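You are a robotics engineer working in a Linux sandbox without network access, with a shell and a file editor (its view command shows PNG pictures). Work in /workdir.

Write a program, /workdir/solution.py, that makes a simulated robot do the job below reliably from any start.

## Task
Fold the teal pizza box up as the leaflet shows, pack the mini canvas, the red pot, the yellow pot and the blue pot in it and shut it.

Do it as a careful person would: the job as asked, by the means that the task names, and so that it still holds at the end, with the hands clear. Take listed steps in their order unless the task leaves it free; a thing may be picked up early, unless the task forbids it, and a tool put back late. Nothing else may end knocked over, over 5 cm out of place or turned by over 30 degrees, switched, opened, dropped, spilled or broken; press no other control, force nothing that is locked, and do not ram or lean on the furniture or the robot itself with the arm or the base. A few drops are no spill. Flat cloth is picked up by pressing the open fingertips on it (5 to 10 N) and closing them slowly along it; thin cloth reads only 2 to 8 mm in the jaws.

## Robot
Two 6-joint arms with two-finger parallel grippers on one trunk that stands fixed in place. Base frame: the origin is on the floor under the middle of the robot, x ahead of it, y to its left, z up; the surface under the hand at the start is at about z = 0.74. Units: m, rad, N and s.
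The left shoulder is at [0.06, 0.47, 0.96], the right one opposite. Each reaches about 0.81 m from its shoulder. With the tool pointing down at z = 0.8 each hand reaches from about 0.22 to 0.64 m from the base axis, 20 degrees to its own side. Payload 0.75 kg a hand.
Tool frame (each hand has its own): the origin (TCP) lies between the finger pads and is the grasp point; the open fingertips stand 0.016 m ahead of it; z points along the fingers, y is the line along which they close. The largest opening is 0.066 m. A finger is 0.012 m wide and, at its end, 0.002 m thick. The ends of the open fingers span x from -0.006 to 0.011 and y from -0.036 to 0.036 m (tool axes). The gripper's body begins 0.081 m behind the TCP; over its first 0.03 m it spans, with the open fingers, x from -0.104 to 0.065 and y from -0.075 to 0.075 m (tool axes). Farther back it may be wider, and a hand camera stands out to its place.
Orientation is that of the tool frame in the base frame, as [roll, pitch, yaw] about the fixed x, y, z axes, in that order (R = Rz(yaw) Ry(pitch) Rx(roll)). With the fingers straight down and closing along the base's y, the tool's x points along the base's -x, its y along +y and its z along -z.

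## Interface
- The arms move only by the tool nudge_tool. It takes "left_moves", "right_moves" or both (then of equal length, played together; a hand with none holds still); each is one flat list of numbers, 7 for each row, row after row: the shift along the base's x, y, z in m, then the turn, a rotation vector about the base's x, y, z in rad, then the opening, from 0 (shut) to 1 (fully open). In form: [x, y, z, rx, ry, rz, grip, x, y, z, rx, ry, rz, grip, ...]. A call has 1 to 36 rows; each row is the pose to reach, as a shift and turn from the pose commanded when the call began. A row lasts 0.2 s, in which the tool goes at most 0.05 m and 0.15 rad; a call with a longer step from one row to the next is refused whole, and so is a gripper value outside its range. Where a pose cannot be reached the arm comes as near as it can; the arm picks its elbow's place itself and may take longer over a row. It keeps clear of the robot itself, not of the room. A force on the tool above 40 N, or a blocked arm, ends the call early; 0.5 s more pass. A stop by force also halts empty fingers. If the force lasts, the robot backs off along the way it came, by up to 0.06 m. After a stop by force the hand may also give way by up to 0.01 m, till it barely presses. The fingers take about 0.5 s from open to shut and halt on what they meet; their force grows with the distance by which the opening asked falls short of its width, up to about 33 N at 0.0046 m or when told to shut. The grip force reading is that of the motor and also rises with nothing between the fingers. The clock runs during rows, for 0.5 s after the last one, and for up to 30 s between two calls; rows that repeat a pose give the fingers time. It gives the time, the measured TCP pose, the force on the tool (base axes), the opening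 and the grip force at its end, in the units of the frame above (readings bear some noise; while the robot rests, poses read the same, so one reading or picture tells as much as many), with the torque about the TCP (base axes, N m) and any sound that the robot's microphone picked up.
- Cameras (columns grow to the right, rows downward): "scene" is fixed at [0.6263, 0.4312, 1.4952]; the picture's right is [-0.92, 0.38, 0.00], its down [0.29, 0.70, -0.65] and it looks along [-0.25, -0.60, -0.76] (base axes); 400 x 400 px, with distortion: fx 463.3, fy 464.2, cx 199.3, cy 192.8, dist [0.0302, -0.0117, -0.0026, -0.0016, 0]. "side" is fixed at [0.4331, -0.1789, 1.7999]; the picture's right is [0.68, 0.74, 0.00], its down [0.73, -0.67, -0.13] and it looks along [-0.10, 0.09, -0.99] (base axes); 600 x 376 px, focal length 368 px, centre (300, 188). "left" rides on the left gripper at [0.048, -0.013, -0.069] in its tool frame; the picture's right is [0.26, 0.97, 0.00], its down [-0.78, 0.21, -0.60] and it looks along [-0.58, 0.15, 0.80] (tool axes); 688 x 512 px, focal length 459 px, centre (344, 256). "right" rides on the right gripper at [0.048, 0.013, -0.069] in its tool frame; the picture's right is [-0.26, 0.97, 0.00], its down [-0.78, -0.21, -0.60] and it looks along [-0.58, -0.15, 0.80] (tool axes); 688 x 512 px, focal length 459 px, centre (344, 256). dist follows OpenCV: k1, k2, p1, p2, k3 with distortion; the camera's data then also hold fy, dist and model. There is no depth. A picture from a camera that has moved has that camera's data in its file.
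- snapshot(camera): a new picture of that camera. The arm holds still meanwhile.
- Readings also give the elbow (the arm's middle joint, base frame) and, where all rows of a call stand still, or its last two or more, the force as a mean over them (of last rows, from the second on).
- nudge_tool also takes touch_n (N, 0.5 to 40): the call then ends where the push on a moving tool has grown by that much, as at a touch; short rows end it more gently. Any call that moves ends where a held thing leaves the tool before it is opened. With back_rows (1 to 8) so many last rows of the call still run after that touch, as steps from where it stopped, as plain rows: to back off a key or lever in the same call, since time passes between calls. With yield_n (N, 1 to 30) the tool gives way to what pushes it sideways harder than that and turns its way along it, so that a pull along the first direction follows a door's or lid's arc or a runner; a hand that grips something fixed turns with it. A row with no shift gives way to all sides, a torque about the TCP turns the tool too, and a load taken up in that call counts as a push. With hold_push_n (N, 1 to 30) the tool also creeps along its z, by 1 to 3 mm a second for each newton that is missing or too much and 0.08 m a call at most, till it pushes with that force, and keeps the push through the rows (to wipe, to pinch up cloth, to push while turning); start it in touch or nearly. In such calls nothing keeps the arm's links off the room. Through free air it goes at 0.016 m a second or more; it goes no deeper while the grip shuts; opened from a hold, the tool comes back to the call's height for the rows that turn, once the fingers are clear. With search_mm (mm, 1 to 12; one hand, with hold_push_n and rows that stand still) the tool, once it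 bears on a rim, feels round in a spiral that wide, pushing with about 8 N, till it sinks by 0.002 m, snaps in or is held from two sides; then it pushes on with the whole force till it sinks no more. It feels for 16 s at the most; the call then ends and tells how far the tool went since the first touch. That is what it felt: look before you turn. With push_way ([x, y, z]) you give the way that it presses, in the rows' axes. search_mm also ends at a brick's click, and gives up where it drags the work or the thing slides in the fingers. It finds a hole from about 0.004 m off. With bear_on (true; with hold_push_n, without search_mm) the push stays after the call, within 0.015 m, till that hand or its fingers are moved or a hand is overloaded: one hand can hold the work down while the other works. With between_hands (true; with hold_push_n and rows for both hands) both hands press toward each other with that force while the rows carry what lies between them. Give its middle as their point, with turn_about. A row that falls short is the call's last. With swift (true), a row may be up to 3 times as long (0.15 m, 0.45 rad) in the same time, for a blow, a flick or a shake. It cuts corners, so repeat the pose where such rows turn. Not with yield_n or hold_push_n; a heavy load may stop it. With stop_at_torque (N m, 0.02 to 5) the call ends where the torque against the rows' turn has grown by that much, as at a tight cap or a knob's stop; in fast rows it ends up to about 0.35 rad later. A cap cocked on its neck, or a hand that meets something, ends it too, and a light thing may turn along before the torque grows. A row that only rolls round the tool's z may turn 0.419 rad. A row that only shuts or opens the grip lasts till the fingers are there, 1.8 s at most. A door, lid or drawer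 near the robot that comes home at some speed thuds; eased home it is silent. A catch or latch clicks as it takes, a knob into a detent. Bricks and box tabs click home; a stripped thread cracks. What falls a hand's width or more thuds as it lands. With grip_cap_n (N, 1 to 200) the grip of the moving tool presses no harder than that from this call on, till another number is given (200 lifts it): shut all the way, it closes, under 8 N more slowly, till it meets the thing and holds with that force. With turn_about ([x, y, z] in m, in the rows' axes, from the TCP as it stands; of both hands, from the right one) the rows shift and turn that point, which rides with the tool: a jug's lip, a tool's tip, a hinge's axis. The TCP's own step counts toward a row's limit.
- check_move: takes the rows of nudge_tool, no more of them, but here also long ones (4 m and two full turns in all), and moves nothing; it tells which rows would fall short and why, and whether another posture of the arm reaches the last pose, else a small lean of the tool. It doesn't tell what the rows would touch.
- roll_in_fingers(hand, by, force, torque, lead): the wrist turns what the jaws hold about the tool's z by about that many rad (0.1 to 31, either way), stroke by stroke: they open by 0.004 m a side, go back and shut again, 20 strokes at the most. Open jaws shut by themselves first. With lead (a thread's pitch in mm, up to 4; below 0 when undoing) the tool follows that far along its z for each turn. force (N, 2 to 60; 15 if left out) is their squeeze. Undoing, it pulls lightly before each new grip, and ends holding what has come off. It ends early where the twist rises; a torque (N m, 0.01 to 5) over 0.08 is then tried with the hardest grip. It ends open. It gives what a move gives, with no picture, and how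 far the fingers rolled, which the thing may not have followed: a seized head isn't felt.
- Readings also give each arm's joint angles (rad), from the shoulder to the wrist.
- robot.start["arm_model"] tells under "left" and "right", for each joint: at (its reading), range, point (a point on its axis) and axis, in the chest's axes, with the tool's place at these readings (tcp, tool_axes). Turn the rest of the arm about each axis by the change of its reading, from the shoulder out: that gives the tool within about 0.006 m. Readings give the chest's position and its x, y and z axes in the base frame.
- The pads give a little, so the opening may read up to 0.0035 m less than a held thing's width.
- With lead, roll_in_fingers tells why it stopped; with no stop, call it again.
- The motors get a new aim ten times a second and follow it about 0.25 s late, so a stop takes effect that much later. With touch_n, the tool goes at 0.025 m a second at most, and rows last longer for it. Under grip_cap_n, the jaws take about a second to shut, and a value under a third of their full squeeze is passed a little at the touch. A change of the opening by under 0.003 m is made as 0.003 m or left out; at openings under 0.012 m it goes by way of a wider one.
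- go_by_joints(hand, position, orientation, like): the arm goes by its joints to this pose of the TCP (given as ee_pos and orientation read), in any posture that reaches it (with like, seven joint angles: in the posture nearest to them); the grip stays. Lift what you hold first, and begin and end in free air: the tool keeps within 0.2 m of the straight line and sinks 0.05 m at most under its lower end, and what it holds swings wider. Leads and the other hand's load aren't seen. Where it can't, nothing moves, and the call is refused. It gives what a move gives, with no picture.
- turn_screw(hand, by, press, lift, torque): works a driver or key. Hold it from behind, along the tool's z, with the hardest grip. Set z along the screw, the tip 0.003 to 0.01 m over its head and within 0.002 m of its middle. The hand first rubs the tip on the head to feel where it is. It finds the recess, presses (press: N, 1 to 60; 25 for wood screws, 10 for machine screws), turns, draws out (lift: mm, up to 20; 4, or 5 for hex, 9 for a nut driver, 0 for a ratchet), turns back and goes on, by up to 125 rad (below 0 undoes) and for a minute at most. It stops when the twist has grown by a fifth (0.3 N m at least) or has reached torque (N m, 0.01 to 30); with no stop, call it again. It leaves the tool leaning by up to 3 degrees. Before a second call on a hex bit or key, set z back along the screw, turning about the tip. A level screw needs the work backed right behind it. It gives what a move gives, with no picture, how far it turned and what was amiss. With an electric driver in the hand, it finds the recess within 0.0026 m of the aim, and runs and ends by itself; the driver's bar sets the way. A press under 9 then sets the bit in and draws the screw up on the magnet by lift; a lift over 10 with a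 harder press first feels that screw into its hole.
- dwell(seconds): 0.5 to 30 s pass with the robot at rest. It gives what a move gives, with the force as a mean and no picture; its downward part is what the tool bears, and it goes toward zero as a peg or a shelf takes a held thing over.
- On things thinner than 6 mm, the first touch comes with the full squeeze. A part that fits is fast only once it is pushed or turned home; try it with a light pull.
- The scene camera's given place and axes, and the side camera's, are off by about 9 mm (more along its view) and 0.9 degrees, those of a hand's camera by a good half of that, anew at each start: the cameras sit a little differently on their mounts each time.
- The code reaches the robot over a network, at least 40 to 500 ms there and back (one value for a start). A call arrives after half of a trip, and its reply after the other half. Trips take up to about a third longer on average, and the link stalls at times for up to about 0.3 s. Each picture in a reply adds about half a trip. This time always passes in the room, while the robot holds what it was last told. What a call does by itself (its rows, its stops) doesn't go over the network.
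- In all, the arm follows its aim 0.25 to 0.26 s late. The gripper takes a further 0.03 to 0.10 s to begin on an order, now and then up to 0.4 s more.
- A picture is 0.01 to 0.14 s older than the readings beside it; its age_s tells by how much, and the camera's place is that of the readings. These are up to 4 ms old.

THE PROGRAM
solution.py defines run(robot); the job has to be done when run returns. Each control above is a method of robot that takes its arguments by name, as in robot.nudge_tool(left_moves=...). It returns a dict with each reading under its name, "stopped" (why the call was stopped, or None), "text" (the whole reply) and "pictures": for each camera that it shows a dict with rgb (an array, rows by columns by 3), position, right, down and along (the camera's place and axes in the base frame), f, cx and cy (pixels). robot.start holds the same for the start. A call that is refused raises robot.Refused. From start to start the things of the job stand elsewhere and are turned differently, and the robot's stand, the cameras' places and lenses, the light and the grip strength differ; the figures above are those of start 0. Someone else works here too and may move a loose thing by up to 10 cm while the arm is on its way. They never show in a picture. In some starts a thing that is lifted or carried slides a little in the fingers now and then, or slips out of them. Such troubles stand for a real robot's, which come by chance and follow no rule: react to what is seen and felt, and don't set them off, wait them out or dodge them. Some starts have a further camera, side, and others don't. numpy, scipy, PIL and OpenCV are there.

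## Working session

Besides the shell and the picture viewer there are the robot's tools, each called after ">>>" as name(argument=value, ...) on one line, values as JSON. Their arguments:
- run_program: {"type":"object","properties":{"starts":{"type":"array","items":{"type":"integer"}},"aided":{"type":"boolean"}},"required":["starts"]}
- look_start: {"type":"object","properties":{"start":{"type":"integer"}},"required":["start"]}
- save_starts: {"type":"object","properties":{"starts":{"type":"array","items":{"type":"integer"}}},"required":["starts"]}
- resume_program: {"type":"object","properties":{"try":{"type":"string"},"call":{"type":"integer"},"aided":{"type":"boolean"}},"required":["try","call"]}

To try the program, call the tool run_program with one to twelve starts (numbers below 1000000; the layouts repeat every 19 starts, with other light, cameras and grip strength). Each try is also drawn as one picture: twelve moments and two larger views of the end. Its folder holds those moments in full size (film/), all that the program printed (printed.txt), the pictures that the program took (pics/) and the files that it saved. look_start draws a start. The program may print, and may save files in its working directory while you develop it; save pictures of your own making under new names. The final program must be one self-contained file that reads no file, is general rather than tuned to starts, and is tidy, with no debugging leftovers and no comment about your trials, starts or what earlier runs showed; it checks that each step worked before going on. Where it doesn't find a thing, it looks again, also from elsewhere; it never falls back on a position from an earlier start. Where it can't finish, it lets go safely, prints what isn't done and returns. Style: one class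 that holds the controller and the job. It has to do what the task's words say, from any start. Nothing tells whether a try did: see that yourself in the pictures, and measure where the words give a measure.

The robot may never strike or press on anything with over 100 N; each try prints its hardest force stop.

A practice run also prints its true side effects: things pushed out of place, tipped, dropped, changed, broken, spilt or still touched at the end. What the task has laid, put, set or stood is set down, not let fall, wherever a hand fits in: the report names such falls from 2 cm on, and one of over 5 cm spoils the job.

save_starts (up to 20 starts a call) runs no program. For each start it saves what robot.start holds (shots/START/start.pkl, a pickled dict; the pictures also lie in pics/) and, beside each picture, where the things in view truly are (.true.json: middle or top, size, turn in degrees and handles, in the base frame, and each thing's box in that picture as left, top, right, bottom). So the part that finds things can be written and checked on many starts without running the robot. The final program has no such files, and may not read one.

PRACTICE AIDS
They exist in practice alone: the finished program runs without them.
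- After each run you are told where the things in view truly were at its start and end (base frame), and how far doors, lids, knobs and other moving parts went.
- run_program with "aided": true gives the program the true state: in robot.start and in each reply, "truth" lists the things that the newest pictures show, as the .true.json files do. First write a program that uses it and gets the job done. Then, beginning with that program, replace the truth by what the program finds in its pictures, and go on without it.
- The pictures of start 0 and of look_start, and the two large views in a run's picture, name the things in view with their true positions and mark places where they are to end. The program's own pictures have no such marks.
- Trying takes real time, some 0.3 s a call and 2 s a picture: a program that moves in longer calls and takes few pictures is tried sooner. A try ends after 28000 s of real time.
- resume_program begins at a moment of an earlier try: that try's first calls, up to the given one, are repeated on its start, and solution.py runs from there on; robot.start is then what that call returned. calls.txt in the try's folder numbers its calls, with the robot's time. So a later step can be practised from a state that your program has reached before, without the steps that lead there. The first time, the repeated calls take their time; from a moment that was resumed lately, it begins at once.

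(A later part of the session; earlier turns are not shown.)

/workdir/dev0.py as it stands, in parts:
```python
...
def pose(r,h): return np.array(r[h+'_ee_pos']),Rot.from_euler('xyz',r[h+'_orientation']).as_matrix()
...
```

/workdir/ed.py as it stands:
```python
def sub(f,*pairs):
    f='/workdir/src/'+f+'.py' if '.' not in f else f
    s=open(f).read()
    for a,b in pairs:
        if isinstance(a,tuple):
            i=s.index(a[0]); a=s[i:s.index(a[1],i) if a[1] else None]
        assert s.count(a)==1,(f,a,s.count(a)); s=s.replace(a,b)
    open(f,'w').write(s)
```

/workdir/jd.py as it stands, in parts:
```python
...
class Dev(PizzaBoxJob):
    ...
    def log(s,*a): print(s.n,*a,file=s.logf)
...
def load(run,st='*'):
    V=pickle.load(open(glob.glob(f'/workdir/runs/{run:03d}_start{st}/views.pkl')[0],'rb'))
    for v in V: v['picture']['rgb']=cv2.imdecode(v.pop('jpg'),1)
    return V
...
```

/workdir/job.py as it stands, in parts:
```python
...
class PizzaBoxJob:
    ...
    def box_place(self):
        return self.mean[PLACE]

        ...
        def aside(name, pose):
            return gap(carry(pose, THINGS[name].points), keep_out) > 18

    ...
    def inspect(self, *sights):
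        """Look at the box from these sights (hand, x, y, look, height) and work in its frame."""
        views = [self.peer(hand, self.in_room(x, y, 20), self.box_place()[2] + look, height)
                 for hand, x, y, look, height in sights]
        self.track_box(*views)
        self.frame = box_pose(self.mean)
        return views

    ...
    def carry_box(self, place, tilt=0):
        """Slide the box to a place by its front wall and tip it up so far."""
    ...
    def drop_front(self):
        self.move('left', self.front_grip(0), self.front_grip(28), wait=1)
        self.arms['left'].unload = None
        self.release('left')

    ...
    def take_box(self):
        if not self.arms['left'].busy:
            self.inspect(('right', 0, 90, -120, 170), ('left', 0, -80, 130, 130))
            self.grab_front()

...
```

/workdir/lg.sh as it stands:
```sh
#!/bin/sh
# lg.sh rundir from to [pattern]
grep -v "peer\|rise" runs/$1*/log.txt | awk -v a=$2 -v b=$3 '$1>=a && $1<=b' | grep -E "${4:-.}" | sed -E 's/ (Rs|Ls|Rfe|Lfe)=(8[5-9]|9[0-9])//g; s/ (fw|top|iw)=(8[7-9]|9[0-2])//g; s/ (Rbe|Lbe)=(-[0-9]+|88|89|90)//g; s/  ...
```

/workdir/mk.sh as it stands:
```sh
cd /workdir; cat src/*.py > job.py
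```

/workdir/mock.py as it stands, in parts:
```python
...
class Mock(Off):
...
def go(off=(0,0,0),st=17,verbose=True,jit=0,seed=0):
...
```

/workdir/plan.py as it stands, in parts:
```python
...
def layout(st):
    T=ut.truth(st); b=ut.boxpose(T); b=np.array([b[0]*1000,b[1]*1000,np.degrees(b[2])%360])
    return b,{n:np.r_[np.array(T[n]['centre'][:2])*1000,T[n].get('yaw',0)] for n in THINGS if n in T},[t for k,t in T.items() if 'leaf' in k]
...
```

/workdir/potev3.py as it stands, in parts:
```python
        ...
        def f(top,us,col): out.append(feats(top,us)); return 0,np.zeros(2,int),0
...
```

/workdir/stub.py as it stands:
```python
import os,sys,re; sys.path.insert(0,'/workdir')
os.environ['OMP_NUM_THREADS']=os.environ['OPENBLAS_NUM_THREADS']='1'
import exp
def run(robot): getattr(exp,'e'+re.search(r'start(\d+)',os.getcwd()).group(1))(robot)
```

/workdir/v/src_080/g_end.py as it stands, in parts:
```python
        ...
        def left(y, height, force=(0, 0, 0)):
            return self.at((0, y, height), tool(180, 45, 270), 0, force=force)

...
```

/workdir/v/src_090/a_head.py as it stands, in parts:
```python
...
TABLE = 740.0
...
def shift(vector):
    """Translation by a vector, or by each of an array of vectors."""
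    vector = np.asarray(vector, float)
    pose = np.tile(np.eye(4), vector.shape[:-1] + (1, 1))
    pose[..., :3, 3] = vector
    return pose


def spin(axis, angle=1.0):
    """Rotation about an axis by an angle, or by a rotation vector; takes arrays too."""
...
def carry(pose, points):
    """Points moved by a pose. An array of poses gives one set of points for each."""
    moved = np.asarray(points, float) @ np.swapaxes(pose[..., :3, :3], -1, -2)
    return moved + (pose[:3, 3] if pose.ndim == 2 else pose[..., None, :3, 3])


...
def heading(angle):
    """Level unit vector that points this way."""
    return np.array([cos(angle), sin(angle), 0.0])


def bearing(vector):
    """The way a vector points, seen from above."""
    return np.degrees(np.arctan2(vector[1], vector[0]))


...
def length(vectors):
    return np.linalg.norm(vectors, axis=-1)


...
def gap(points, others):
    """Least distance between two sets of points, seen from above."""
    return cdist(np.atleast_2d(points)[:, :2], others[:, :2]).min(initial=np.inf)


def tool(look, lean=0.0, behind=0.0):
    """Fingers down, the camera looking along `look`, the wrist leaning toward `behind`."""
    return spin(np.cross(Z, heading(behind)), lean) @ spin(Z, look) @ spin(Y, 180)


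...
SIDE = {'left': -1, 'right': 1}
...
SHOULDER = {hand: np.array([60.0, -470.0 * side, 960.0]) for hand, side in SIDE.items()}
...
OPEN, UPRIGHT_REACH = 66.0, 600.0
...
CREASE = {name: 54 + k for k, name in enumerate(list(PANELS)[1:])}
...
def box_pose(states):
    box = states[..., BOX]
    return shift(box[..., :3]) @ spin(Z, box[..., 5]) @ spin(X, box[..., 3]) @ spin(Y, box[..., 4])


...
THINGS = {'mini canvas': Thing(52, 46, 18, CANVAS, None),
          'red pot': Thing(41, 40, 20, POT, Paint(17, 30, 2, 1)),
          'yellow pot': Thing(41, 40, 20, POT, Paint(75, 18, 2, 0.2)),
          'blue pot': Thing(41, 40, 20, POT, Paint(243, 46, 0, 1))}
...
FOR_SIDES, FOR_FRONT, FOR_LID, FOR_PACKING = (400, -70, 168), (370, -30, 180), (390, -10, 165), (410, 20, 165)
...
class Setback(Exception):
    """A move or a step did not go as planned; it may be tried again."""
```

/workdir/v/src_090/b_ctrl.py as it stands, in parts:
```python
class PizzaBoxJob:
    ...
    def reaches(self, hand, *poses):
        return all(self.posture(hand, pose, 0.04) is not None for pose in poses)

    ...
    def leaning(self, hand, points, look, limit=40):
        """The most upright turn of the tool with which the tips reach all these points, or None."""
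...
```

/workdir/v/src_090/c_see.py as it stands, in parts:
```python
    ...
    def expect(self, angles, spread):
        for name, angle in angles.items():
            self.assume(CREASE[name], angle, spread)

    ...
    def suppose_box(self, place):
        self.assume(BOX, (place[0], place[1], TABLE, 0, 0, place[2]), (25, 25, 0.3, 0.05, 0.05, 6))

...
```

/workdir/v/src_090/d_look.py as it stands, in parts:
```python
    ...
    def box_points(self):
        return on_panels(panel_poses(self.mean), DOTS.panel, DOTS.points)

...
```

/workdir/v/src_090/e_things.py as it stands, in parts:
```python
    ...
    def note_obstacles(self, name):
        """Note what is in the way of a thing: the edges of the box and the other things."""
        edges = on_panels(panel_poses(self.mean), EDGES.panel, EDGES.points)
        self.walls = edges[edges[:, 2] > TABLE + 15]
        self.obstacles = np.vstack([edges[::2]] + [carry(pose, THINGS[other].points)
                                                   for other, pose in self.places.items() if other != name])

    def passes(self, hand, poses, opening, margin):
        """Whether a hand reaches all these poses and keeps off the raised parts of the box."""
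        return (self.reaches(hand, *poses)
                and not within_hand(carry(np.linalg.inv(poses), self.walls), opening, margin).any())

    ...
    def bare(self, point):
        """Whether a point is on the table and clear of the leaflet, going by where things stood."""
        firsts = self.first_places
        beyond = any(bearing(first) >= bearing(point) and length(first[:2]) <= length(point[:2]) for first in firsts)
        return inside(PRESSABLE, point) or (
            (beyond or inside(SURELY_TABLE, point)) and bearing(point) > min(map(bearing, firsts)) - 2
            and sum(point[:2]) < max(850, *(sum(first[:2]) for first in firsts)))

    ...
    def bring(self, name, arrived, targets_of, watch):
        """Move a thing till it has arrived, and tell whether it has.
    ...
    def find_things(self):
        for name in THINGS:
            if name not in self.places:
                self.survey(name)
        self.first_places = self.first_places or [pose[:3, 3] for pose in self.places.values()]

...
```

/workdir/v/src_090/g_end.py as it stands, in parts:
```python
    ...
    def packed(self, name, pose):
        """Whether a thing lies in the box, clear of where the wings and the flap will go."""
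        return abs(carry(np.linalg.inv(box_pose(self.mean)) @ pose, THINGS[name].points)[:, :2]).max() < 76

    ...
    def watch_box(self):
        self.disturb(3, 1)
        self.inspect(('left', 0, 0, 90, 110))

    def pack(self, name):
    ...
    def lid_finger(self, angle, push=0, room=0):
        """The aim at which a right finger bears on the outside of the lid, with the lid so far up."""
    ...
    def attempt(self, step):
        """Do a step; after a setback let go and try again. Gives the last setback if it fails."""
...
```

View /workdir/v/a.png

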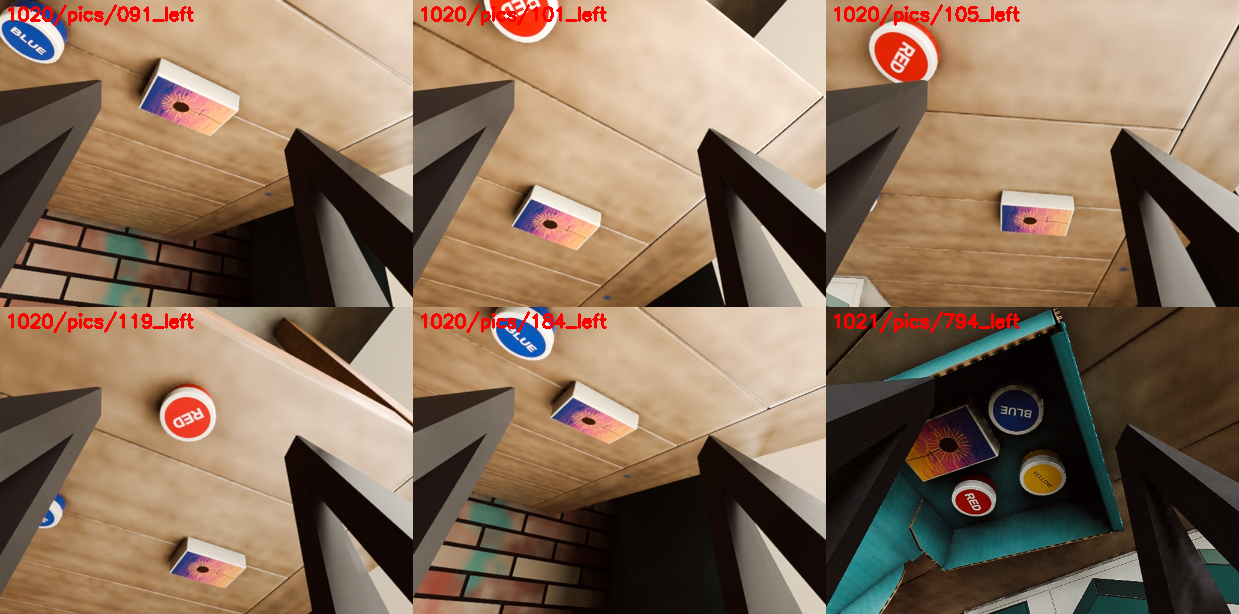

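```bash
cd /workdir && grep -n "def layout" -A12 plan.py; cat > mc.py <<'E'
import os,sys; os.environ['OMP_NUM_THREADS']=os.environ['OPENBLAS_NUM_THREADS']='1'
from mock import *
from multiprocessing import Pool
def far(p): return min(length((p-s)[:2]) for s in SHOULDER.values())
def nudge(s,R,L,n):
    s.note_obstacles(n); dots=s.box_points()
    for _ in range(200):
        p=shift(R.uniform(40,100)*heading(R.uniform(0,360)))@s.places[n]; q=p[:3,3]; pts=carry(p,THINGS[n].points)
        if far(q)<750 and q[0]>240 and gap(pts,s.obstacles)>12 and gap(pts,dots)>15 and q[1]>-170 and q[0]+q[1]<max(880,*(f[0]+f[1] for f in s.first_places)) and (s.bare(q) or q[0]>560 or gap(q,np.array(s.first_places))<45):
            s.places[n]=p; return f'{n}->{q[0]:.0f},{q[1]:.0f} r{far(q):.0f}'
    return '-'
def one(seed):
    R=np.random.default_rng(seed); st=seed%19; s=Mock(); s.off=np.zeros(3); s.w=9; b,I,L=layout(st); s.suppose_box(b); t0=time.process_time()
    s.places={n:shift((p[0],p[1],TABLE+THINGS[n].height))@spin(Z,p[2]) for n,p in I.items()}; s.find_things()
    who=list(THINGS)[R.choice(4,p=(.55,.15,.15,.15))]; early=R.random()<.5; note=nudge(s,R,L,who) if early else ''
    def do(title,step):
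        s.tag=title
        for k in range(2):
            try: step(); return True
            except Setback as e: err=e
        s.ev.append(f'FAIL {title}: {err}')
    ok=do('making room',s.clear_workplace)
    if ok:
        s.suppose_box(np.array(FOR_PACKING)); s.expect({k:90 for k in CREASE},1); s.expect({'back wall':32,'lid':7,'flap':70,'left wing':87,'right wing':87},1); s.frame=box_pose(s.mean)
        for n in THINGS:
            if n==who and not early: note='late '+nudge(s,R,L,who)
            ok=do('packing '+n,partial(s.pack,n))
            if not ok: break
    return seed,bool(ok),note,s.ev,time.process_time()-t0
if __name__=='__main__':
    S=eval(sys.argv[1])
    with Pool(2) as P: R=P.map(one,S,1)
    print(sum(r[1] for r in R),'of',len(R),'cpu max',round(max(r[4] for r in R)))
    for r in R:
        if not r[1] or len(sys.argv)>2: print(r[0],r[2],' '.join(e for e in r[3] if e[0]!='P' or len(sys.argv)>2)[-150:])
E
time timeout 560 python mc.py "range(114)"
```

```text
2:def layout(st):
3-    T=ut.truth(st); b=ut.boxpose(T); b=np.array([b[0]*1000,b[1]*1000,np.degrees(b[2])%360])
4-    return b,{n:np.r_[np.array(T[n]['centre'][:2])*1000,T[n].get('yaw',0)] for n in THINGS if n in T},[t for k,t in T.items() if 'leaf' in k]
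5-def px(p): p=np.asarray(p,float); return np.int32(np.stack([(500-p[...,1])*.3,(850-p[...,0])*.3],-1))
6-def canvas():
7-    im=np.full((255,360,3),255,np.uint8); cv2.line(im,px((190,500)).tolist(),px((190,-700)).tolist(),(0,0,0))
8-    for h in SIDE: cv2.circle(im,px(SHOULDER[h][:2]).tolist(),int(590*.3),(200,200,200))
9-    return im
10-def dbox(im,b,c=(0,150,150)):
11-    P=shift((b[0],b[1],0))@spin(Z,b[2])
12-    for r in RINGS: cv2.polylines(im,[px(carry(P,r)[:,:2])],True,c)
13-def ditems(im,I):
14-    for (n,p),c in zip(I.items(),((200,0,200),(255,0,0),(200,180,0),(0,0,255))):
109 of 114 cpu max 13
35 mini canvas->701,125 r728 D- D- Ar:l0(520,170) Ay:l35(580,100) D- D- D- D- D- D- FAIL packing mini canvas: the mini canvas is not in the box
44 mini canvas->670,41 r746 D- D- Ar:l0(490,200) D- D- D- D- D- D- FAIL packing mini canvas: the mini canvas is not in the box
45 late red pot->612,21 r712 Dm(599,227) Ar:l20(580,100) Ay:l35(540,160) Ab:l20(630,140) D- D- D- D- FAIL packing red pot: the red pot is not in the box
54 late mini canvas->697,117 r728 Ar:l0(520,170) Ay:l35(590,80) D- D- D- D- FAIL packing mini canvas: the mini canvas is not in the box
101 blue pot->530,121 r585 D- D- Ar:l0(490,200) Ab:l0(550,150) D- D- Dm(637,53) D- D- D- D- FAIL packing mini canvas: the mini canvas is not in the box
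real	1m39.511s
user	3m15.919s
sys	0m0.291s
```

```bash
cd /workdir && python - <<'E'
from ed import sub
sub('e_things',
("""        hands = sorted(SIDE, key=lambda hand: length(SHOULDER[hand] - start))
""","""        hands = sorted(SIDE, key=lambda hand: length(SHOULDER[hand] - start))
        touches = {hand: self.touch_point(hand, name) for hand in hands}
"""),
("""            path = np.linspace(start, start + 1.15 * slide, 3)
            turn = self.leaning(hand, path, bearing(start - SHOULDER[hand]))
""","""            path = touches[hand] + np.linspace(0 * slide, 1.15 * slide, 3)
            turn = self.leaning(hand, path, bearing(start - SHOULDER[hand]), 45)
"""),
("""    def slide_thing(self""","""    def touch_point(self, hand, name):
        \"\"\"Where a fingertip presses on a thing: in its middle, or nearer if that is out of reach.\"\"\"
        middle = self.places[name][:3, 3]
        outward = middle - SHOULDER[hand]
        lack = np.clip(length(outward[:2]) - FAR_REACH, 0, THINGS[name].width / 2 - 10)
        return middle - lack * heading(bearing(outward))

    def slide_thing(self"""))
sub('a_head',("OPEN, UPRIGHT_REACH = 66.0, 600.0","OPEN, UPRIGHT_REACH, FAR_REACH = 66.0, 600.0, 705.0"))
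E
sh mk.sh; python mc.py "[35,44,45,54,101]" v
```

```text
2 of 5 cpu max 14
35 mini canvas->701,125 r728 Dm(637,189) Ar:l0(520,170) Ay:l35(580,100) Pm:l20 Pr:l15 Py:l15 Pb:r15
44 mini canvas->670,41 r746 D- D- Ar:l0(490,200) D- D- D- D- D- D- FAIL packing mini canvas: the mini canvas is not in the box
45 late red pot->612,21 r712 Dm(599,227) Ar:l20(580,100) Ay:l35(540,160) Ab:l20(630,140) Pm:l0 D- D- D- D- FAIL packing red pot: the red pot is not in the box
54 late mini canvas->697,117 r728 Ar:l0(520,170) Ay:l35(590,80) Dm(623,191) Pm:l15 Pr:l15 Py:l20 Pb:r15
101 blue pot->530,121 r585 D- D- Ar:l0(490,200) Ab:l0(550,150) D- D- Dm(637,53) D- D- D- D- FAIL packing mini canvas: the mini canvas is not in the box
```

```bash
cd /workdir && cat > mcd.py <<'E'
from mc import *
import mc
from collections import Counter
last={}
orig=Mock.slide_thing
def spy(s,n,g):
    r=orig(s,n,g)
    if not r: last.update(s=copy.copy(s),n=n,g=g,pl=copy.deepcopy(s.places))
    return r
Mock.slide_thing=spy
for seed in eval(sys.argv[1]):
    one(seed); o,name,good=last['s'],last['n'],last['g']; pose=o.places[name]; start=pose[:3,3]; points=THINGS[name].points; C=Counter()
    print(seed,name,{k:(v[:2,3].round().tolist(),round(bearing(v[:,0]))) for k,v in o.places.items()},'firsts',[f[:2].round().tolist() for f in o.first_places])
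    room=min(gap(carry(pose,points),o.obstacles),15)
    for distance,way,hand in product(range(30,200,15),range(0,360,15),SIDE):
        slide=distance*heading(way); swept=carry(shift(np.linspace(.15*slide,1.15*slide,10))@pose,points)
        path=o.touch_point(hand,name)+np.linspace(0*slide,1.15*slide,3); turn=o.leaning(hand,path,bearing(start-SHOULDER[hand]),45)
        if turn is None: C['reach']+=1; continue
        if gap(swept.reshape(-1,3),o.obstacles)<room: C['obst']+=1; continue
        if not o.bare(start+slide): C['bare']+=1; continue
        if not o.passes(hand,shift(path)@turn,0,8): C['pass']+=1; continue
        C['notgood']+=1
    print(dict(C))
E
python mcd.py "[44,45,101]"
```

```text
44 mini canvas {'mini canvas': ([670.0, 41.0], -36), 'red pot': ([490.0, 200.0], -143), 'yellow pot': ([570.0, -175.0], 171), 'blue pot': ([603.0, 168.0], -156)} firsts [[607.0, 53.0], [400.0, 166.0], [570.0, -175.0], [603.0, 168.0]]
{'reach': 576}
45 red pot {'mini canvas': ([376.0, -2.0], -15), 'red pot': ([612.0, 21.0], -21), 'yellow pot': ([540.0, 160.0], 147), 'blue pot': ([630.0, 140.0], -9)} firsts [[663.0, 163.0], [460.0, -36.0], [548.0, -28.0], [361.0, -34.0]]
{'reach': 329, 'pass': 108, 'obst': 124, 'bare': 15}
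101 mini canvas {'mini canvas': ([637.0, 53.0], -36), 'red pot': ([490.0, 200.0], -143), 'yellow pot': ([570.0, -175.0], 171), 'blue pot': ([550.0, 150.0], -153)} firsts [[607.0, 53.0], [400.0, 166.0], [570.0, -175.0], [603.0, 168.0]]
{'reach': 421, 'pass': 69, 'obst': 72, 'bare': 14}
```

```bash
cd /workdir && python - <<'E'
from ed import sub
sub('g_end',
("""    def pack(self, name):
""","""    def pack(self, name):
        \"\"\"Put a thing in the box. If it is hemmed in, its nearest neighbour goes in before the next attempt.\"\"\"
"""),
("""        if not self.bring(name, self.packed, self.berths, self.watch_box):
            raise Setback(f'the {name} is not in the box')
""","""        if self.bring(name, self.packed, self.berths, self.watch_box):
            return
        neighbours = {other: length((pose - self.places[name])[:3, 3]) for other, pose in self.places.items()
                      if other != name and not self.packed(other, pose)}
        if neighbours:
            self.bring(min(neighbours, key=neighbours.get), self.packed, self.berths, self.watch_box)
        raise Setback(f'the {name} is not in the box')
"""))
E
sh mk.sh; sed -i 's/for k in range(2):/for k in range(4):/' mc.py; python mc.py "[44,45,101]" v; time timeout 540 python mc.py "range(114,494)"
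```

```text
0 of 3 cpu max 21
44 mini canvas->670,41 r746 D- D- Ar:l0(490,200) D- D- D- D- Pb:l10 D- D- Py:r20 D- D- Pr:l15 D- D- FAIL packing mini canvas: the mini canvas is not in the box
45 late red pot->612,21 r712 99,227) Ar:l20(580,100) Ay:l35(540,160) Ab:l20(630,140) Pm:l0 D- D- Pb:l20 D- D- Py:l0 D- D- D- D- FAIL packing red pot: the red pot is not in the box
101 blue pot->530,121 r585 Ar:l0(490,200) Ab:l0(550,150) D- D- Dm(637,53) D- D- Pb:l0 D- D- Pr:l15 D- D- Py:r20 D- D- FAIL packing mini canvas: the mini canvas is not in the box
370 of 380 cpu max 130
120 blue pot->572,123 r619 D- D- Ar:l0(490,200) D- D- Dm(637,53) D- D- D- D- D- D- D- D- FAIL packing mini canvas: the mini canvas is not in the box
127 mini canvas->697,101 r736 D- D- Ay:r20(600,-100) Ab:l30(580,100) D- D- D- D- D- D- D- D- D- D- FAIL packing mini canvas: the mini canvas is not in the box
154 late red pot->631,70 r697 Ar:l15(580,120) Ab:l20(630,170) D- D- D- D- D- D- D- D- FAIL packing red pot: the red pot is not in the box
259 late red pot->549,13 r669 ) Am:l0(560,170) Ar:l20(590,80) Dy(532,34) Ay:l15(640,200) Ab:l20(590,240) D- D- D- D- D- D- D- D- FAIL packing red pot: the red pot is not in the box
272 mini canvas->659,37 r739 D- D- Ar:l0(490,200) D- D- D- D- D- D- D- D- D- D- FAIL packing mini canvas: the mini canvas is not in the box
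285 mini canvas->688,-74 r742 D- D- Ay:l0(520,170) Ab:l10(590,180) D- D- D- D- D- D- D- D- D- D- FAIL packing mini canvas: the mini canvas is not in the box
291 mini canvas->688,76 r741 D- D- Ar:l0(490,200) D- D- D- D- D- D- D- D- D- D- FAIL packing mini canvas: the mini canvas is not in the box
304 late red pot->549,65 r635 Dm(542,-131) Am:r20(610,-120) Ay:l0(520,170) Ab:l10(590,180) D- D- D- D- D- D- D- D- FAIL packing red pot: the red pot is not in the box
399 late red pot->635,21 r730 Dm(542,-131) Am:r20(610,-120) Ay:l0(520,170) Ab:l10(590,180) D- D- D- D- D- D- D- D- FAIL packing red pot: the red pot is not in the box
415 late yellow pot->646,8 r746 Ar:l0(520,170) Ay:l35(590,80) D- D- D- D- D- D- D- D- FAIL packing yellow pot: the yellow pot is not in the box
real	7m5.148s
user	14m0.138s
sys	0m0.447s
```

```bash
cd /workdir && cp v/src_090/g_end.py src/g_end.py && python - <<'E'
from ed import sub
sub('g_end',
(("    def pack(self, name):","    def lid_finger(self"),
'''    def place_for_packing(self, place):
        """Slide the open box to a place, with what it holds."""
        self.take_box()
        contents = {name: np.linalg.inv(box_pose(self.mean)) @ pose
                    for name, pose in self.places.items() if self.packed(name, pose)}
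        self.carry_box(place)
        self.drop_front()
        self.inspect(('right', 0, 120, -120, 190), ('left', 0, -40, 130, 150))
        self.places.update({name: box_pose(self.mean) @ pose for name, pose in contents.items()})

    def pack(self, name):
        """Put a thing in the box. If the box itself bars the way to the thing, it is drawn aside."""
        def distance(place):
            return length((self.box_place() - place)[:2])

        for place in sorted((FOR_PACKING, DRAWN_ASIDE), key=distance):
            if self.arms['left'].busy or distance(place) > 40:
                self.place_for_packing(place)
            self.watch_box()
            if self.bring(name, self.packed, self.berths, self.watch_box):
                return
        raise Setback(f'the {name} is not in the box')

'''))
sub('a_head',("# Between these places the lid swings","# Where the open box leaves the hands a way to things that lie beyond it.\nDRAWN_ASIDE = (360, -70, 165)\n# Between these places the lid swings"))
E
sh mk.sh; grep -n "def pack(" -A16 job.py | tail -6; sed -i 's/for k in range(4):/for k in range(1):/' mc.py; python mc.py "[45,101,120,127,154,259,272,285,291,304,399,415]" v
```

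```text
1992-        raise Setback(f'the {name} is not in the box')
1993-
1994-    def lid_finger(self, angle, push=0, room=0):
1995-        """The aim at which a right finger bears on the outside of the lid, with the lid so far up."""
1996-        reach = np.interp(angle, (20, 45, 70, 90, 110, 130), (162, 158, 150, 130, 100, 85))
1997-        lean = np.interp(angle, (45, 70, 90, 110, 130), (58, 50, 38, 30, 25))
5 of 12 cpu max 16
45 late red pot->612,21 r712 Dm(599,227) Ar:l20(580,100) Ay:l35(540,160) Ab:l20(630,140) Pm:l0 D- D- Dr(538,95) Pr:l30 Py:l10 Pb:l20
101 blue pot->530,121 r585 D- D- Ar:l0(490,200) Ab:l0(550,150) D- D- Dm(637,53) D- D- D- D- FAIL packing mini canvas: the mini canvas is not in the box
120 blue pot->572,123 r619 D- D- Ar:l0(490,200) D- D- Dm(637,53) D- D- D- D- FAIL packing mini canvas: the mini canvas is not in the box
127 mini canvas->697,101 r736 D- D- Ay:r20(600,-100) Ab:l30(580,100) D- D- D- D- D- D- FAIL packing mini canvas: the mini canvas is not in the box
154 late red pot->631,70 r697 Ar:l15(580,120) Ab:l20(630,170) Pm:l0 D- D- Pr:l35(-36,44) Py:l10 Pb:l20
259 late red pot->549,13 r669 Dm(539,121) Am:l0(560,170) Ar:l20(590,80) Dy(532,34) Ay:l15(640,200) Ab:l20(590,240) Pm:l0 D- D- Pr:l30 Py:l15 Pb:l0
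272 mini canvas->659,37 r739 D- D- Ar:l0(490,200) D- D- D- D- D- D- FAIL packing mini canvas: the mini canvas is not in the box
285 mini canvas->688,-74 r742 D- D- Ay:l0(520,170) Ab:l10(590,180) D- D- D- D- D- D- FAIL packing mini canvas: the mini canvas is not in the box
291 mini canvas->688,76 r741 D- D- Ar:l0(490,200) D- D- D- D- D- D- FAIL packing mini canvas: the mini canvas is not in the box
304 late red pot->549,65 r635 Dm(542,-131) Am:r20(610,-120) Ay:l0(520,170) Ab:l10(590,180) Pm:r20 D- D- Pr:l30 Py:l10 Pb:l5
399 late red pot->635,21 r730 Dm(542,-131) Am:r20(610,-120) Ay:l0(520,170) Ab:l10(590,180) Pm:r20 D- D- Dr(505,56) Pr:l30 Py:l10 Pb:l5
415 late yellow pot->646,8 r746 Ar:l0(520,170) Ay:l35(590,80) Pm:l20 Pr:l15 D- D- D- D- FAIL packing yellow pot: the yellow pot is not in the box
```

```bash
cd /workdir && cp src/g_end.py v/g_end_aside.py && python - <<'E'
from ed import sub
sub('g_end',
('''        """Put a thing in the box. If the box itself bars the way to the thing, it is drawn aside."""
''','''        """Put a thing in the box. If the box itself bars the way to the thing, it is drawn aside.

        If the thing is still hemmed in, its nearest neighbour goes in before the next attempt.
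        """
'''),
("""        raise Setback(f'the {name} is not in the box')
""","""        neighbours = {other: length((pose - self.places[name])[:3, 3]) for other, pose in self.places.items()
                      if other != name and not self.packed(other, pose)}
        if neighbours:
            self.bring(min(neighbours, key=neighbours.get), self.packed, self.berths, self.watch_box)
        raise Setback(f'the {name} is not in the box')
"""))
E
sh mk.sh; sed -i 's/for k in range(1):/for k in range(4):/' mc.py; python mc.py "[101,120,127,272,291]" v
```

```text
2 of 5 cpu max 34
101 blue pot->530,121 r585 D- D- Ar:l0(490,200) Ab:l0(550,150) D- D- Dm(637,53) D- D- D- D- Pb:l0 Dm(492,92) Pm:l10 Pr:l30(-44,36) Py:r0
120 blue pot->572,123 r619 D- D- Ar:l0(490,200) D- D- Dm(637,53) D- D- D- D- Pb:l10 Dm(492,92) Pm:l10 Pr:l30(-44,36) Py:r0
127 mini canvas->697,101 r736 Ab:l30(580,100) D- D- D- D- D- D- Pb:l15 D- D- D- D- Pr:l15 D- D- D- D- Py:r20 D- D- D- D- FAIL packing mini canvas: the mini canvas is not in the box
272 mini canvas->659,37 r739  Ar:l0(490,200) D- D- D- D- D- D- Pb:l10 D- D- D- D- Py:r20 D- D- D- D- Pr:l30 D- D- D- D- FAIL packing mini canvas: the mini canvas is not in the box
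291 mini canvas->688,76 r741 - Ar:l0(490,200) D- D- D- D- D- D- Pb:l10 D- D- D- D- Pr:l15 D- D- D- D- Py:r0 D- D- D- D- FAIL packing mini canvas: the mini canvas is not in the box
```

```bash
cd /workdir && python mcd.py "[127,272]" | cut -c1-200; python - <<'E'
from mock import *
o=Off()
for lean in (40,45,48,50):
    print(lean,[r for r in range(700,760) if o.reaches('left',shift(SHOULDER['left']*(1,1,0)+r*heading(-29)+758*Z)@tool(-29,lean,151))][-1:],end=' ')
print(go(verbose=False))
E
```

```text
127 mini canvas {'mini canvas': ([697.0, 101.0], 134), 'red pot': ([435.0, -24.0], -154), 'yellow pot': ([453.0, 48.0], 154), 'blue pot': ([388.0, 69.0], -47)} firsts [[643.0, 84.0], [501.0, 175.0], [
{'reach': 479, 'notgood': 24, 'pass': 34, 'bare': 31, 'obst': 8}
272 mini canvas {'mini canvas': ([659.0, 37.0], -36), 'red pot': ([435.0, -24.0], 159), 'yellow pot': ([453.0, 48.0], -114), 'blue pot': ([388.0, 69.0], 128)} firsts [[607.0, 53.0], [400.0, 166.0], [5
{'reach': 479, 'pass': 68, 'obst': 18, 'bare': 11}
40 [719] 45 [729] 48 [733] 50 [736] ['Pm:l0', 'Pr:l15', 'Py:l0', 'Pb:l0']
```

```bash
cd /workdir && python - <<'E'
from ed import sub
sub('e_things',
("""        hand = None
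        for _ in range(7):""","""        def drawn_in(pose):
            return remoteness(pose[:3, 3]) + 30 < FAR_REACH < remoteness(self.places[name][:3, 3])

        hand = None
        for _ in range(7):"""),
("""            elif not any(self.slide_thing(name, partial(good, steepest)) for steepest in (20, 40)):""",
 """            elif not any(self.slide_thing(name, test) for test in (partial(good, 20), partial(good, 40), drawn_in)):"""),
("far = min(length((point - shoulder)[:2]) for shoulder in SHOULDER.values()) - UPRIGHT_REACH","far = remoteness(point) - UPRIGHT_REACH"))
sub('a_head',("def arm_frames(hand, joints):",'''def remoteness(point):
    """How far a point lies from the nearer shoulder, seen from above."""
    return min(length((point - shoulder)[:2]) for shoulder in SHOULDER.values())


def arm_frames(hand, joints):'''))
E
sh mk.sh; awk 'length>120' job.py | wc -l; python mc.py "[44,101,120,127,272,285,291]" v; time timeout 500 python mc.py "range(500,728)"
```

```text
0
6 of 7 cpu max 37
44 mini canvas->670,41 r746  D- D- D- D- D- Pb:l10 D- D- D- D- D- D- Py:r20 D- D- D- D- D- D- Pr:l30 D- D- D- D- D- D- FAIL packing mini canvas: the mini canvas is not in the box
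101 blue pot->530,121 r585 D- D- D- Ar:l0(490,200) Ab:l0(550,150) D- D- D- Dm(637,53) D- D- D- D- D- Dm(605,85) D- D- D- Pb:l0 Dm(504,112) Pm:l10 Pr:l30(-44,36) Py:r0
120 blue pot->572,123 r619 D- D- D- Ar:l0(490,200) D- D- D- Dm(637,53) D- D- D- D- D- Dm(565,34) Dm(487,79) Pm:l10 Pr:l30(-44,36) Py:r0 Pb:l10
127 mini canvas->697,101 r736 D- D- Dm(612,185) Dm(612,215) Ay:r20(600,-100) Ab:l30(580,100) Pm:l15 Pr:l15 Py:r20 Pb:l15
272 mini canvas->659,37 r739 D- D- D- Ar:l0(490,200) D- D- D- D- D- D- D- D- Dm(529,72) Dm(521,101) Pm:l10 Pr:l30(-44,36) Py:r0 Pb:l10
285 mini canvas->688,-74 r742 D- D- Dm(557,-39) Dm(520,-104) Am:r20(610,-120) Ay:l0(520,170) Ab:l10(590,180) Pm:r20 Pr:l20 Py:l0 Pb:l5
291 mini canvas->688,76 r741 D- D- D- Ar:l0(490,200) D- D- D- D- D- D- D- D- Dm(558,41) Dm(505,94) Pm:l10 Pr:l30(-44,36) Py:r0 Pb:l10
227 of 228 cpu max 32
526 mini canvas->680,57 r745 (580,100) D- D- D- D- D- D- D- D- D- D- D- D- D- D- D- D- D- D- D- D- D- D- D- D- D- D- D- FAIL packing mini canvas: the mini canvas is not in the box
real	2m53.988s
user	5m43.809s
sys	0m0.335s
```

```bash
cd /workdir && grep -h "STEP 12" runs/089_start182/log.txt | cut -c1-80; cat > exp.py <<'E'
from jd import *
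cv2.setNumThreads(1)
def forced(robot,st):
    n=int([l for l in open(f'/workdir/runs/089_start{st}/log.txt') if ' STEP 12 ' in l][0].split()[0])
    s=Dev(robot,(89,st,n)); real=s.bring; left=[1]
    def bring(*a):
        if left: left.pop(); return False
        return real(*a)
    s.bring=bring; s.keep=lambda: None; s.go(13,99,3)
def e182(robot): forced(robot,182)
def e1020(robot): Dev(robot).go(0,99,tries=4)
E
cp stub.py solution.py
```

```text
580 STEP 12 packing the mini canvas t=1161 wall=2160 cpu=29 | 404,22,165 Rs=89 L
```

>>> run_program(starts=[1020], aided=true)

```text
start 1020: the program ran to its end; ended at 1394 s after 766 calls; force stops 0; side effects: none; picture: runs/091_start1020/film.png
truly, at the start (base frame, m): teal pizza box middle [0.341, -0.256, 0.741], turned 145.0 degrees; mini canvas middle [0.643, 0.084, 0.749], turned 134.0 degrees; teal pizza box inside top [0.34, -0.257, 0.743], turned 145.0 degrees; red pot middle [0.501, 0.175, 0.75], turned -83.0 degrees; yellow pot middle [0.508, -0.071, 0.75], turned 121.0 degrees; blue pot middle [0.55, -0.001, 0.75], turned 14.0 degrees; teal pizza box right side middle [0.249, -0.192, 0.741], turned to 0.0 degrees (shut 90.0, open 0.0); teal pizza box right front ear middle [0.316, -0.095, 0.741], turned to -0.0 degrees (shut 90.0, open 0.0); teal pizza box front wall middle [0.408, -0.159, 0.741], turned to -0.0 degrees (shut 90.0, open 0.0); teal pizza box wall top middle [0.424, -0.136, 0.741], turned to -0.0 degrees (shut 90.0, open 0.0); teal pizza box inner wall middle [0.44, -0.112, 0.741], turned to 0.0 degrees (shut 90.0, open 0.0); teal pizza box right back ear middle [0.182, -0.288, 0.741], turned to 0.0 degrees (shut 90.0, open 0.0); teal pizza box back wall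 middle [0.274, -0.352, 0.741], turned to -0.0 degrees (shut 90.0, open 0.0); teal pizza box left side middle [0.433, -0.32, 0.741], turned to 0.0 degrees (shut 90.0, open 0.0); teal pizza box left front ear middle [0.5, -0.223, 0.741], turned to -0.0 degrees (shut 90.0, open 0.0); teal pizza box left back ear middle [0.366, -0.416, 0.741], turned to 0.0 degrees (shut 90.0, open 0.0)
truly, at the end (base frame, m): teal pizza box middle [0.397, -0.012, 0.741], turned 165.0 degrees; mini canvas middle [0.364, -0.03, 0.752], turned 165.0 degrees; teal pizza box inside top [0.397, -0.014, 0.743], turned 165.0 degrees; red pot middle [0.423, -0.055, 0.753], turned -154.0 degrees; yellow pot middle [0.44, 0.015, 0.753], turned 153.0 degrees; blue pot middle [0.377, 0.045, 0.753], turned -47.0 degrees; teal pizza box back wall middle [0.373, -0.102, 0.767], turned to 87.7 degrees (shut 90.0, open 0.0); teal pizza box right front ear middle [0.365, 0.088, 0.767], turned to 89.6 degrees (shut 90.0, open 0.0); teal pizza box left back ear middle [0.431, -0.113, 0.767], turned to 89.5 degrees (shut 90.0, open 0.0); teal pizza box wall top middle [0.42, 0.073, 0.793], turned to 89.5 degrees (shut 90.0, open 0.0); teal pizza box front wall middle [0.421, 0.077, 0.767], turned to 89.4 degrees (shut 90.0, open 0.0); teal pizza box inner wall middle [0.419, 0.07, 0.767], turned to 89.7 degrees (shut 90.0, open 0.0); teal pizza box lid flap middle [0.418, 0.065, 0.765], turned to 85.2 degrees (shut 90.0, open 0.0); teal pizza box lid middle [0.395, -0.019, 0.789], turned to 94.5 degrees (shut 90.0, open 0.0); teal pizza box right side middle [0.314, 0.01, 0.767], turned to 89.6 degrees (shut 90.0, open 0.0); leaflet middle [0.584, -0.426, 0.873], turned -133.0 degrees
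truly, parts that move: teal pizza box right side turns from 90 (shut) to 0 (open) degrees: 0 at the start, 0 to 149.5 on the way, 89.6 at the end; teal pizza box right front ear turns from 90 (shut) to 0 (open) degrees: -0 at the start, -32.7 to 149.5 on the way, 89.6 at the end; teal pizza box front wall turns from 90 (shut) to 0 (open) degrees: -0 at the start, -0.3 to 90.6 on the way, 89.4 at the end; teal pizza box wall top turns from 90 (shut) to 0 (open) degrees: -0 at the start, -0.5 to 98 on the way, 89.5 at the end; teal pizza box inner wall turns from 90 (shut) to 0 (open) degrees: 0 at the start, 0 to 109.7 on the way, 89.7 at the end; teal pizza box right back ear turns from 90 (shut) to 0 (open) degrees: 0 at the start, -33.2 to 149.8 on the way, 89.5 at the end; teal pizza box back wall turns from 90 (shut) to 0 (open) degrees: -0 at the start, -0.9 to 90.5 on the way, 87.7 at the end; teal pizza box left side turns from 90 (shut) to 0 (open) degrees: 0 at the start, 0 to 148.6 on the way, 89.6 at the end
[] | 397,-12,165 Rs=90 Rfe=90 Rbe=90 Lbe=90 fw=89 top=90 iw=90 bw=88 lid=94 flap=85
```

```bash
cd /workdir && W=130 ./lg.sh 091_start1020 86 135 "canvas|drag|!!| T " | head -24; python - <<'E'
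import sys; sys.path.insert(0,'/workdir')
from jd import *
V=load(91,1020); last=None
for d in V:
    t=d['truth'].get('mini canvas')
    if t:
        c=tuple(np.round(np.array(t['centre'])*1000).astype(int).tolist())+(round(t['yaw']),)
        if c!=last: print(d['n'],c,end='; '); last=c
E
```

```text
87 s 26 left mini canvas near 0.0 [-110. -19.]
93 s 28 left mini canvas 1.2 [0. -2.]
96 s 29 left mini canvas near 1.4 [-2. -1.]
99 drag:1369 l[556 91 759] e[1 3 0] o8.7/3 | 341,-256,145 
100 drag:1372 l[476 80 759] e[-10 -8 0] o0.0/17 | 341,-256,145 
101 drag:1379 l[483 83 827] e[-3 -5 -1] o0.0/17 | 341,-256,145 
104 s 30 left mini canvas near 1.4 [-2. -2.]
107 s 31 left mini canvas near 1.4 [-2. -1.]
107 T mini canvas left [473. 73. 745.] [591. 140. 745.] lean 10
109 s 32 left mini canvas near 1.3 [-6. -1.]
121 s 33 left mini canvas near 1.4 [-2. -2.]
126 T yellow pot right [506. -70. 745.] [601. -99. 745.] lean 20
6 (643, 84, 749, 134); 84 (557, 89, 749, 145); 104 (476, 75, 749, 144); 121 (591, 142, 749, -121); 634 (378, 1, 752, 165); 733 (364, -29, 752, 165); 759 (364, -30, 752, 165); 
```

>>> resume_program(try="089_start182", call=580, aided=true)

```text
start 182: the program ran to its end; ended at 1425 s after 149 calls; force stops 0; side effects: none; picture: runs/092_start182/film.png
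truly, at the start (base frame, m): teal pizza box middle [0.366, -0.043, 0.741], turned -147.0 degrees; mini canvas middle [0.396, 0.239, 0.749], turned 176.0 degrees; teal pizza box inside top [0.367, -0.044, 0.743], turned -147.0 degrees; red pot middle [0.303, 0.223, 0.75], turned 72.0 degrees; yellow pot middle [0.517, 0.323, 0.75], turned 91.0 degrees; blue pot middle [0.569, 0.21, 0.75], turned 164.0 degrees; teal pizza box front wall middle [0.302, 0.055, 0.741], turned to -0.0 degrees (shut 90.0, open 0.0); teal pizza box left front ear middle [0.396, 0.117, 0.741], turned to -0.0 degrees (shut 90.0, open 0.0); teal pizza box right front ear middle [0.208, -0.005, 0.741], turned to -0.0 degrees (shut 90.0, open 0.0); teal pizza box wall top middle [0.286, 0.08, 0.741], turned to -0.0 degrees (shut 90.0, open 0.0); teal pizza box right side middle [0.272, -0.104, 0.741], turned to 0.0 degrees (shut 90.0, open 0.0); teal pizza box inner wall middle [0.271, 0.104, 0.741], turned to 0.0 degrees (shut 90.0, open 0.0); teal pizza box left side middle [0.46, 0.018, 0.741], turned to 0.0 degrees (shut 90.0, open 0.0); teal pizza box back wall middle [0.43, -0.141, 0.741], turned to -0.0 degrees (shut 90.0, open 0.0); teal pizza box right back ear middle [0.336, -0.202, 0.741], turned to 0.0 degrees (shut 90.0, open 0.0); teal pizza box left back ear middle [0.524, -0.08, 0.741], turned to 0.0 degrees (shut 90.0, open 0.0)
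truly, at the end (base frame, m): teal pizza box middle [0.386, -0.012, 0.741], turned 165.0 degrees; mini canvas middle [0.351, -0.033, 0.752], turned 166.0 degrees; teal pizza box inside top [0.385, -0.014, 0.743], turned 165.0 degrees; red pot middle [0.412, -0.057, 0.753], turned 56.0 degrees; yellow pot middle [0.429, 0.021, 0.753], turned 4.0 degrees; blue pot middle [0.363, 0.04, 0.753], turned 86.0 degrees; teal pizza box back wall middle [0.362, -0.101, 0.767], turned to 88.8 degrees (shut 90.0, open 0.0); teal pizza box right front ear middle [0.353, 0.088, 0.767], turned to 89.6 degrees (shut 90.0, open 0.0); teal pizza box right back ear middle [0.307, -0.082, 0.767], turned to 89.5 degrees (shut 90.0, open 0.0); teal pizza box wall top middle [0.409, 0.073, 0.793], turned to 89.6 degrees (shut 90.0, open 0.0); teal pizza box left back ear middle [0.419, -0.113, 0.767], turned to 89.5 degrees (shut 90.0, open 0.0); teal pizza box front wall middle [0.41, 0.077, 0.767], turned to 89.4 degrees (shut 90.0, open 0.0); teal pizza box inner wall middle [0.408, 0.07, 0.767], turned to 89.6 degrees (shut 90.0, open 0.0); teal pizza box lid flap middle [0.407, 0.066, 0.765], turned to 86.6 degrees (shut 90.0, open 0.0); teal pizza box lid middle [0.384, -0.018, 0.789], turned to 93.4 degrees (shut 90.0, open 0.0); teal pizza box right side middle [0.302, 0.011, 0.767], turned to 89.6 degrees (shut 90.0, open 0.0)
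truly, parts that move: teal pizza box front wall turns from 90 (shut) to 0 (open) degrees: -0 at the start, -0.1 to 90.6 on the way, 89.4 at the end; teal pizza box left front ear turns from 90 (shut) to 0 (open) degrees: -0 at the start, -26.4 to 149.8 on the way, 89.6 at the end; teal pizza box right front ear turns from 90 (shut) to 0 (open) degrees: -0 at the start, -50.4 to 149.8 on the way, 89.6 at the end; teal pizza box wall top turns from 90 (shut) to 0 (open) degrees: -0 at the start, -0.5 to 98.3 on the way, 89.6 at the end; teal pizza box right side turns from 90 (shut) to 0 (open) degrees: 0 at the start, -0.1 to 154.2 on the way, 89.6 at the end; teal pizza box inner wall turns from 90 (shut) to 0 (open) degrees: 0 at the start, 0 to 108.7 on the way, 89.6 at the end; teal pizza box left side turns from 90 (shut) to 0 (open) degrees: 0 at the start, 0 to 147.5 on the way, 89.6 at the end; teal pizza box back wall turns from 90 (shut) to 0 (open) degrees: -0 at the start, -0.8 to 90.5 on the way, 88.8 at the end
[] | 386,-12,165 Rs=90 Rfe=90 Rbe=90 Lbe=90 fw=89 top=90 iw=90 bw=89 lid=93 flap=87
```

```bash
cd /workdir && sh mk.sh; cp job.py solution.py && python -c "import ast;ast.parse(open('solution.py').read())" && wc solution.py && diff v/job_090.py solution.py | head -200
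```

```text
  2141  12997 108873 solution.py
136c136
< OPEN, UPRIGHT_REACH = 66.0, 600.0
---
> OPEN, UPRIGHT_REACH, FAR_REACH = 66.0, 600.0, 705.0
157a158,162
> def remoteness(point):
>     """How far a point lies from the nearer shoulder, seen from above."""
>     return min(length((point - shoulder)[:2]) for shoulder in SHOULDER.values())
> 
> 
462a468,469
> # Where the open box leaves the hands a way to things that lie beyond it.
> DRAWN_ASIDE = (360, -70, 165)
1250a1258,1264
>     def touch_point(self, hand, name):
>         """Where a fingertip presses on a thing: in its middle, or nearer if that is out of reach."""
>         middle = self.places[name][:3, 3]
>         outward = middle - SHOULDER[hand]
>         lack = np.clip(length(outward[:2]) - FAR_REACH, 0, THINGS[name].width / 2 - 10)
>         return middle - lack * heading(bearing(outward))
> 
1255a1270
>         touches = {hand: self.touch_point(hand, name) for hand in hands}
1261,1262c1276,1277
<             path = np.linspace(start, start + 1.15 * slide, 3)
<             turn = self.leaning(hand, path, bearing(start - SHOULDER[hand]))
---
>             path = touches[hand] + np.linspace(0 * slide, 1.15 * slide, 3)
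>             turn = self.leaning(hand, path, bearing(start - SHOULDER[hand]), 45)
1277a1293,1295
>         def drawn_in(pose):
>             return remoteness(pose[:3, 3]) + 30 < FAR_REACH < remoteness(self.places[name][:3, 3])
> 
1291c1309
<             elif not any(self.slide_thing(name, partial(good, steepest)) for steepest in (20, 40)):
---
>             elif not any(self.slide_thing(name, test) for test in (partial(good, 20), partial(good, 40), drawn_in)):
1321c1339
<                 far = min(length((point - shoulder)[:2]) for shoulder in SHOULDER.values()) - UPRIGHT_REACH
---
>                 far = remoteness(point) - UPRIGHT_REACH
1960a1979,1988
>     def place_for_packing(self, place):
>         """Slide the open box to a place, with what it holds."""
>         self.take_box()
>         contents = {name: np.linalg.inv(box_pose(self.mean)) @ pose
>                     for name, pose in self.places.items() if self.packed(name, pose)}
>         self.carry_box(place)
>         self.drop_front()
>         self.inspect(('right', 0, 120, -120, 190), ('left', 0, -40, 130, 150))
>         self.places.update({name: box_pose(self.mean) @ pose for name, pose in contents.items()})
> 
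1962,1969c1990,2007
<         if self.arms['left'].busy or length((self.box_place() - FOR_PACKING)[:2]) > 40:
<             self.take_box()
<             self.carry_box(FOR_PACKING)
<             self.drop_front()
<             self.inspect(('right', 0, 120, -120, 190), ('left', 0, -40, 130, 150))
<         self.watch_box()
<         if not self.bring(name, self.packed, self.berths, self.watch_box):
<             raise Setback(f'the {name} is not in the box')
---
>         """Put a thing in the box. If the box itself bars the way to the thing, it is drawn aside.
> 
>         If the thing is still hemmed in, its nearest neighbour goes in before the next attempt.
>         """
>         def distance(place):
>             return length((self.box_place() - place)[:2])
> 
>         for place in sorted((FOR_PACKING, DRAWN_ASIDE), key=distance):
>             if self.arms['left'].busy or distance(place) > 40:
>                 self.place_for_packing(place)
>             self.watch_box()
>             if self.bring(name, self.packed, self.berths, self.watch_box):
>                 return
>         neighbours = {other: length((pose - self.places[name])[:3, 3]) for other, pose in self.places.items()
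>                       if other != name and not self.packed(other, pose)}
>         if neighbours:
>             self.bring(min(neighbours, key=neighbours.get), self.packed, self.berths, self.watch_box)
>         raise Setback(f'the {name} is not in the box')
```

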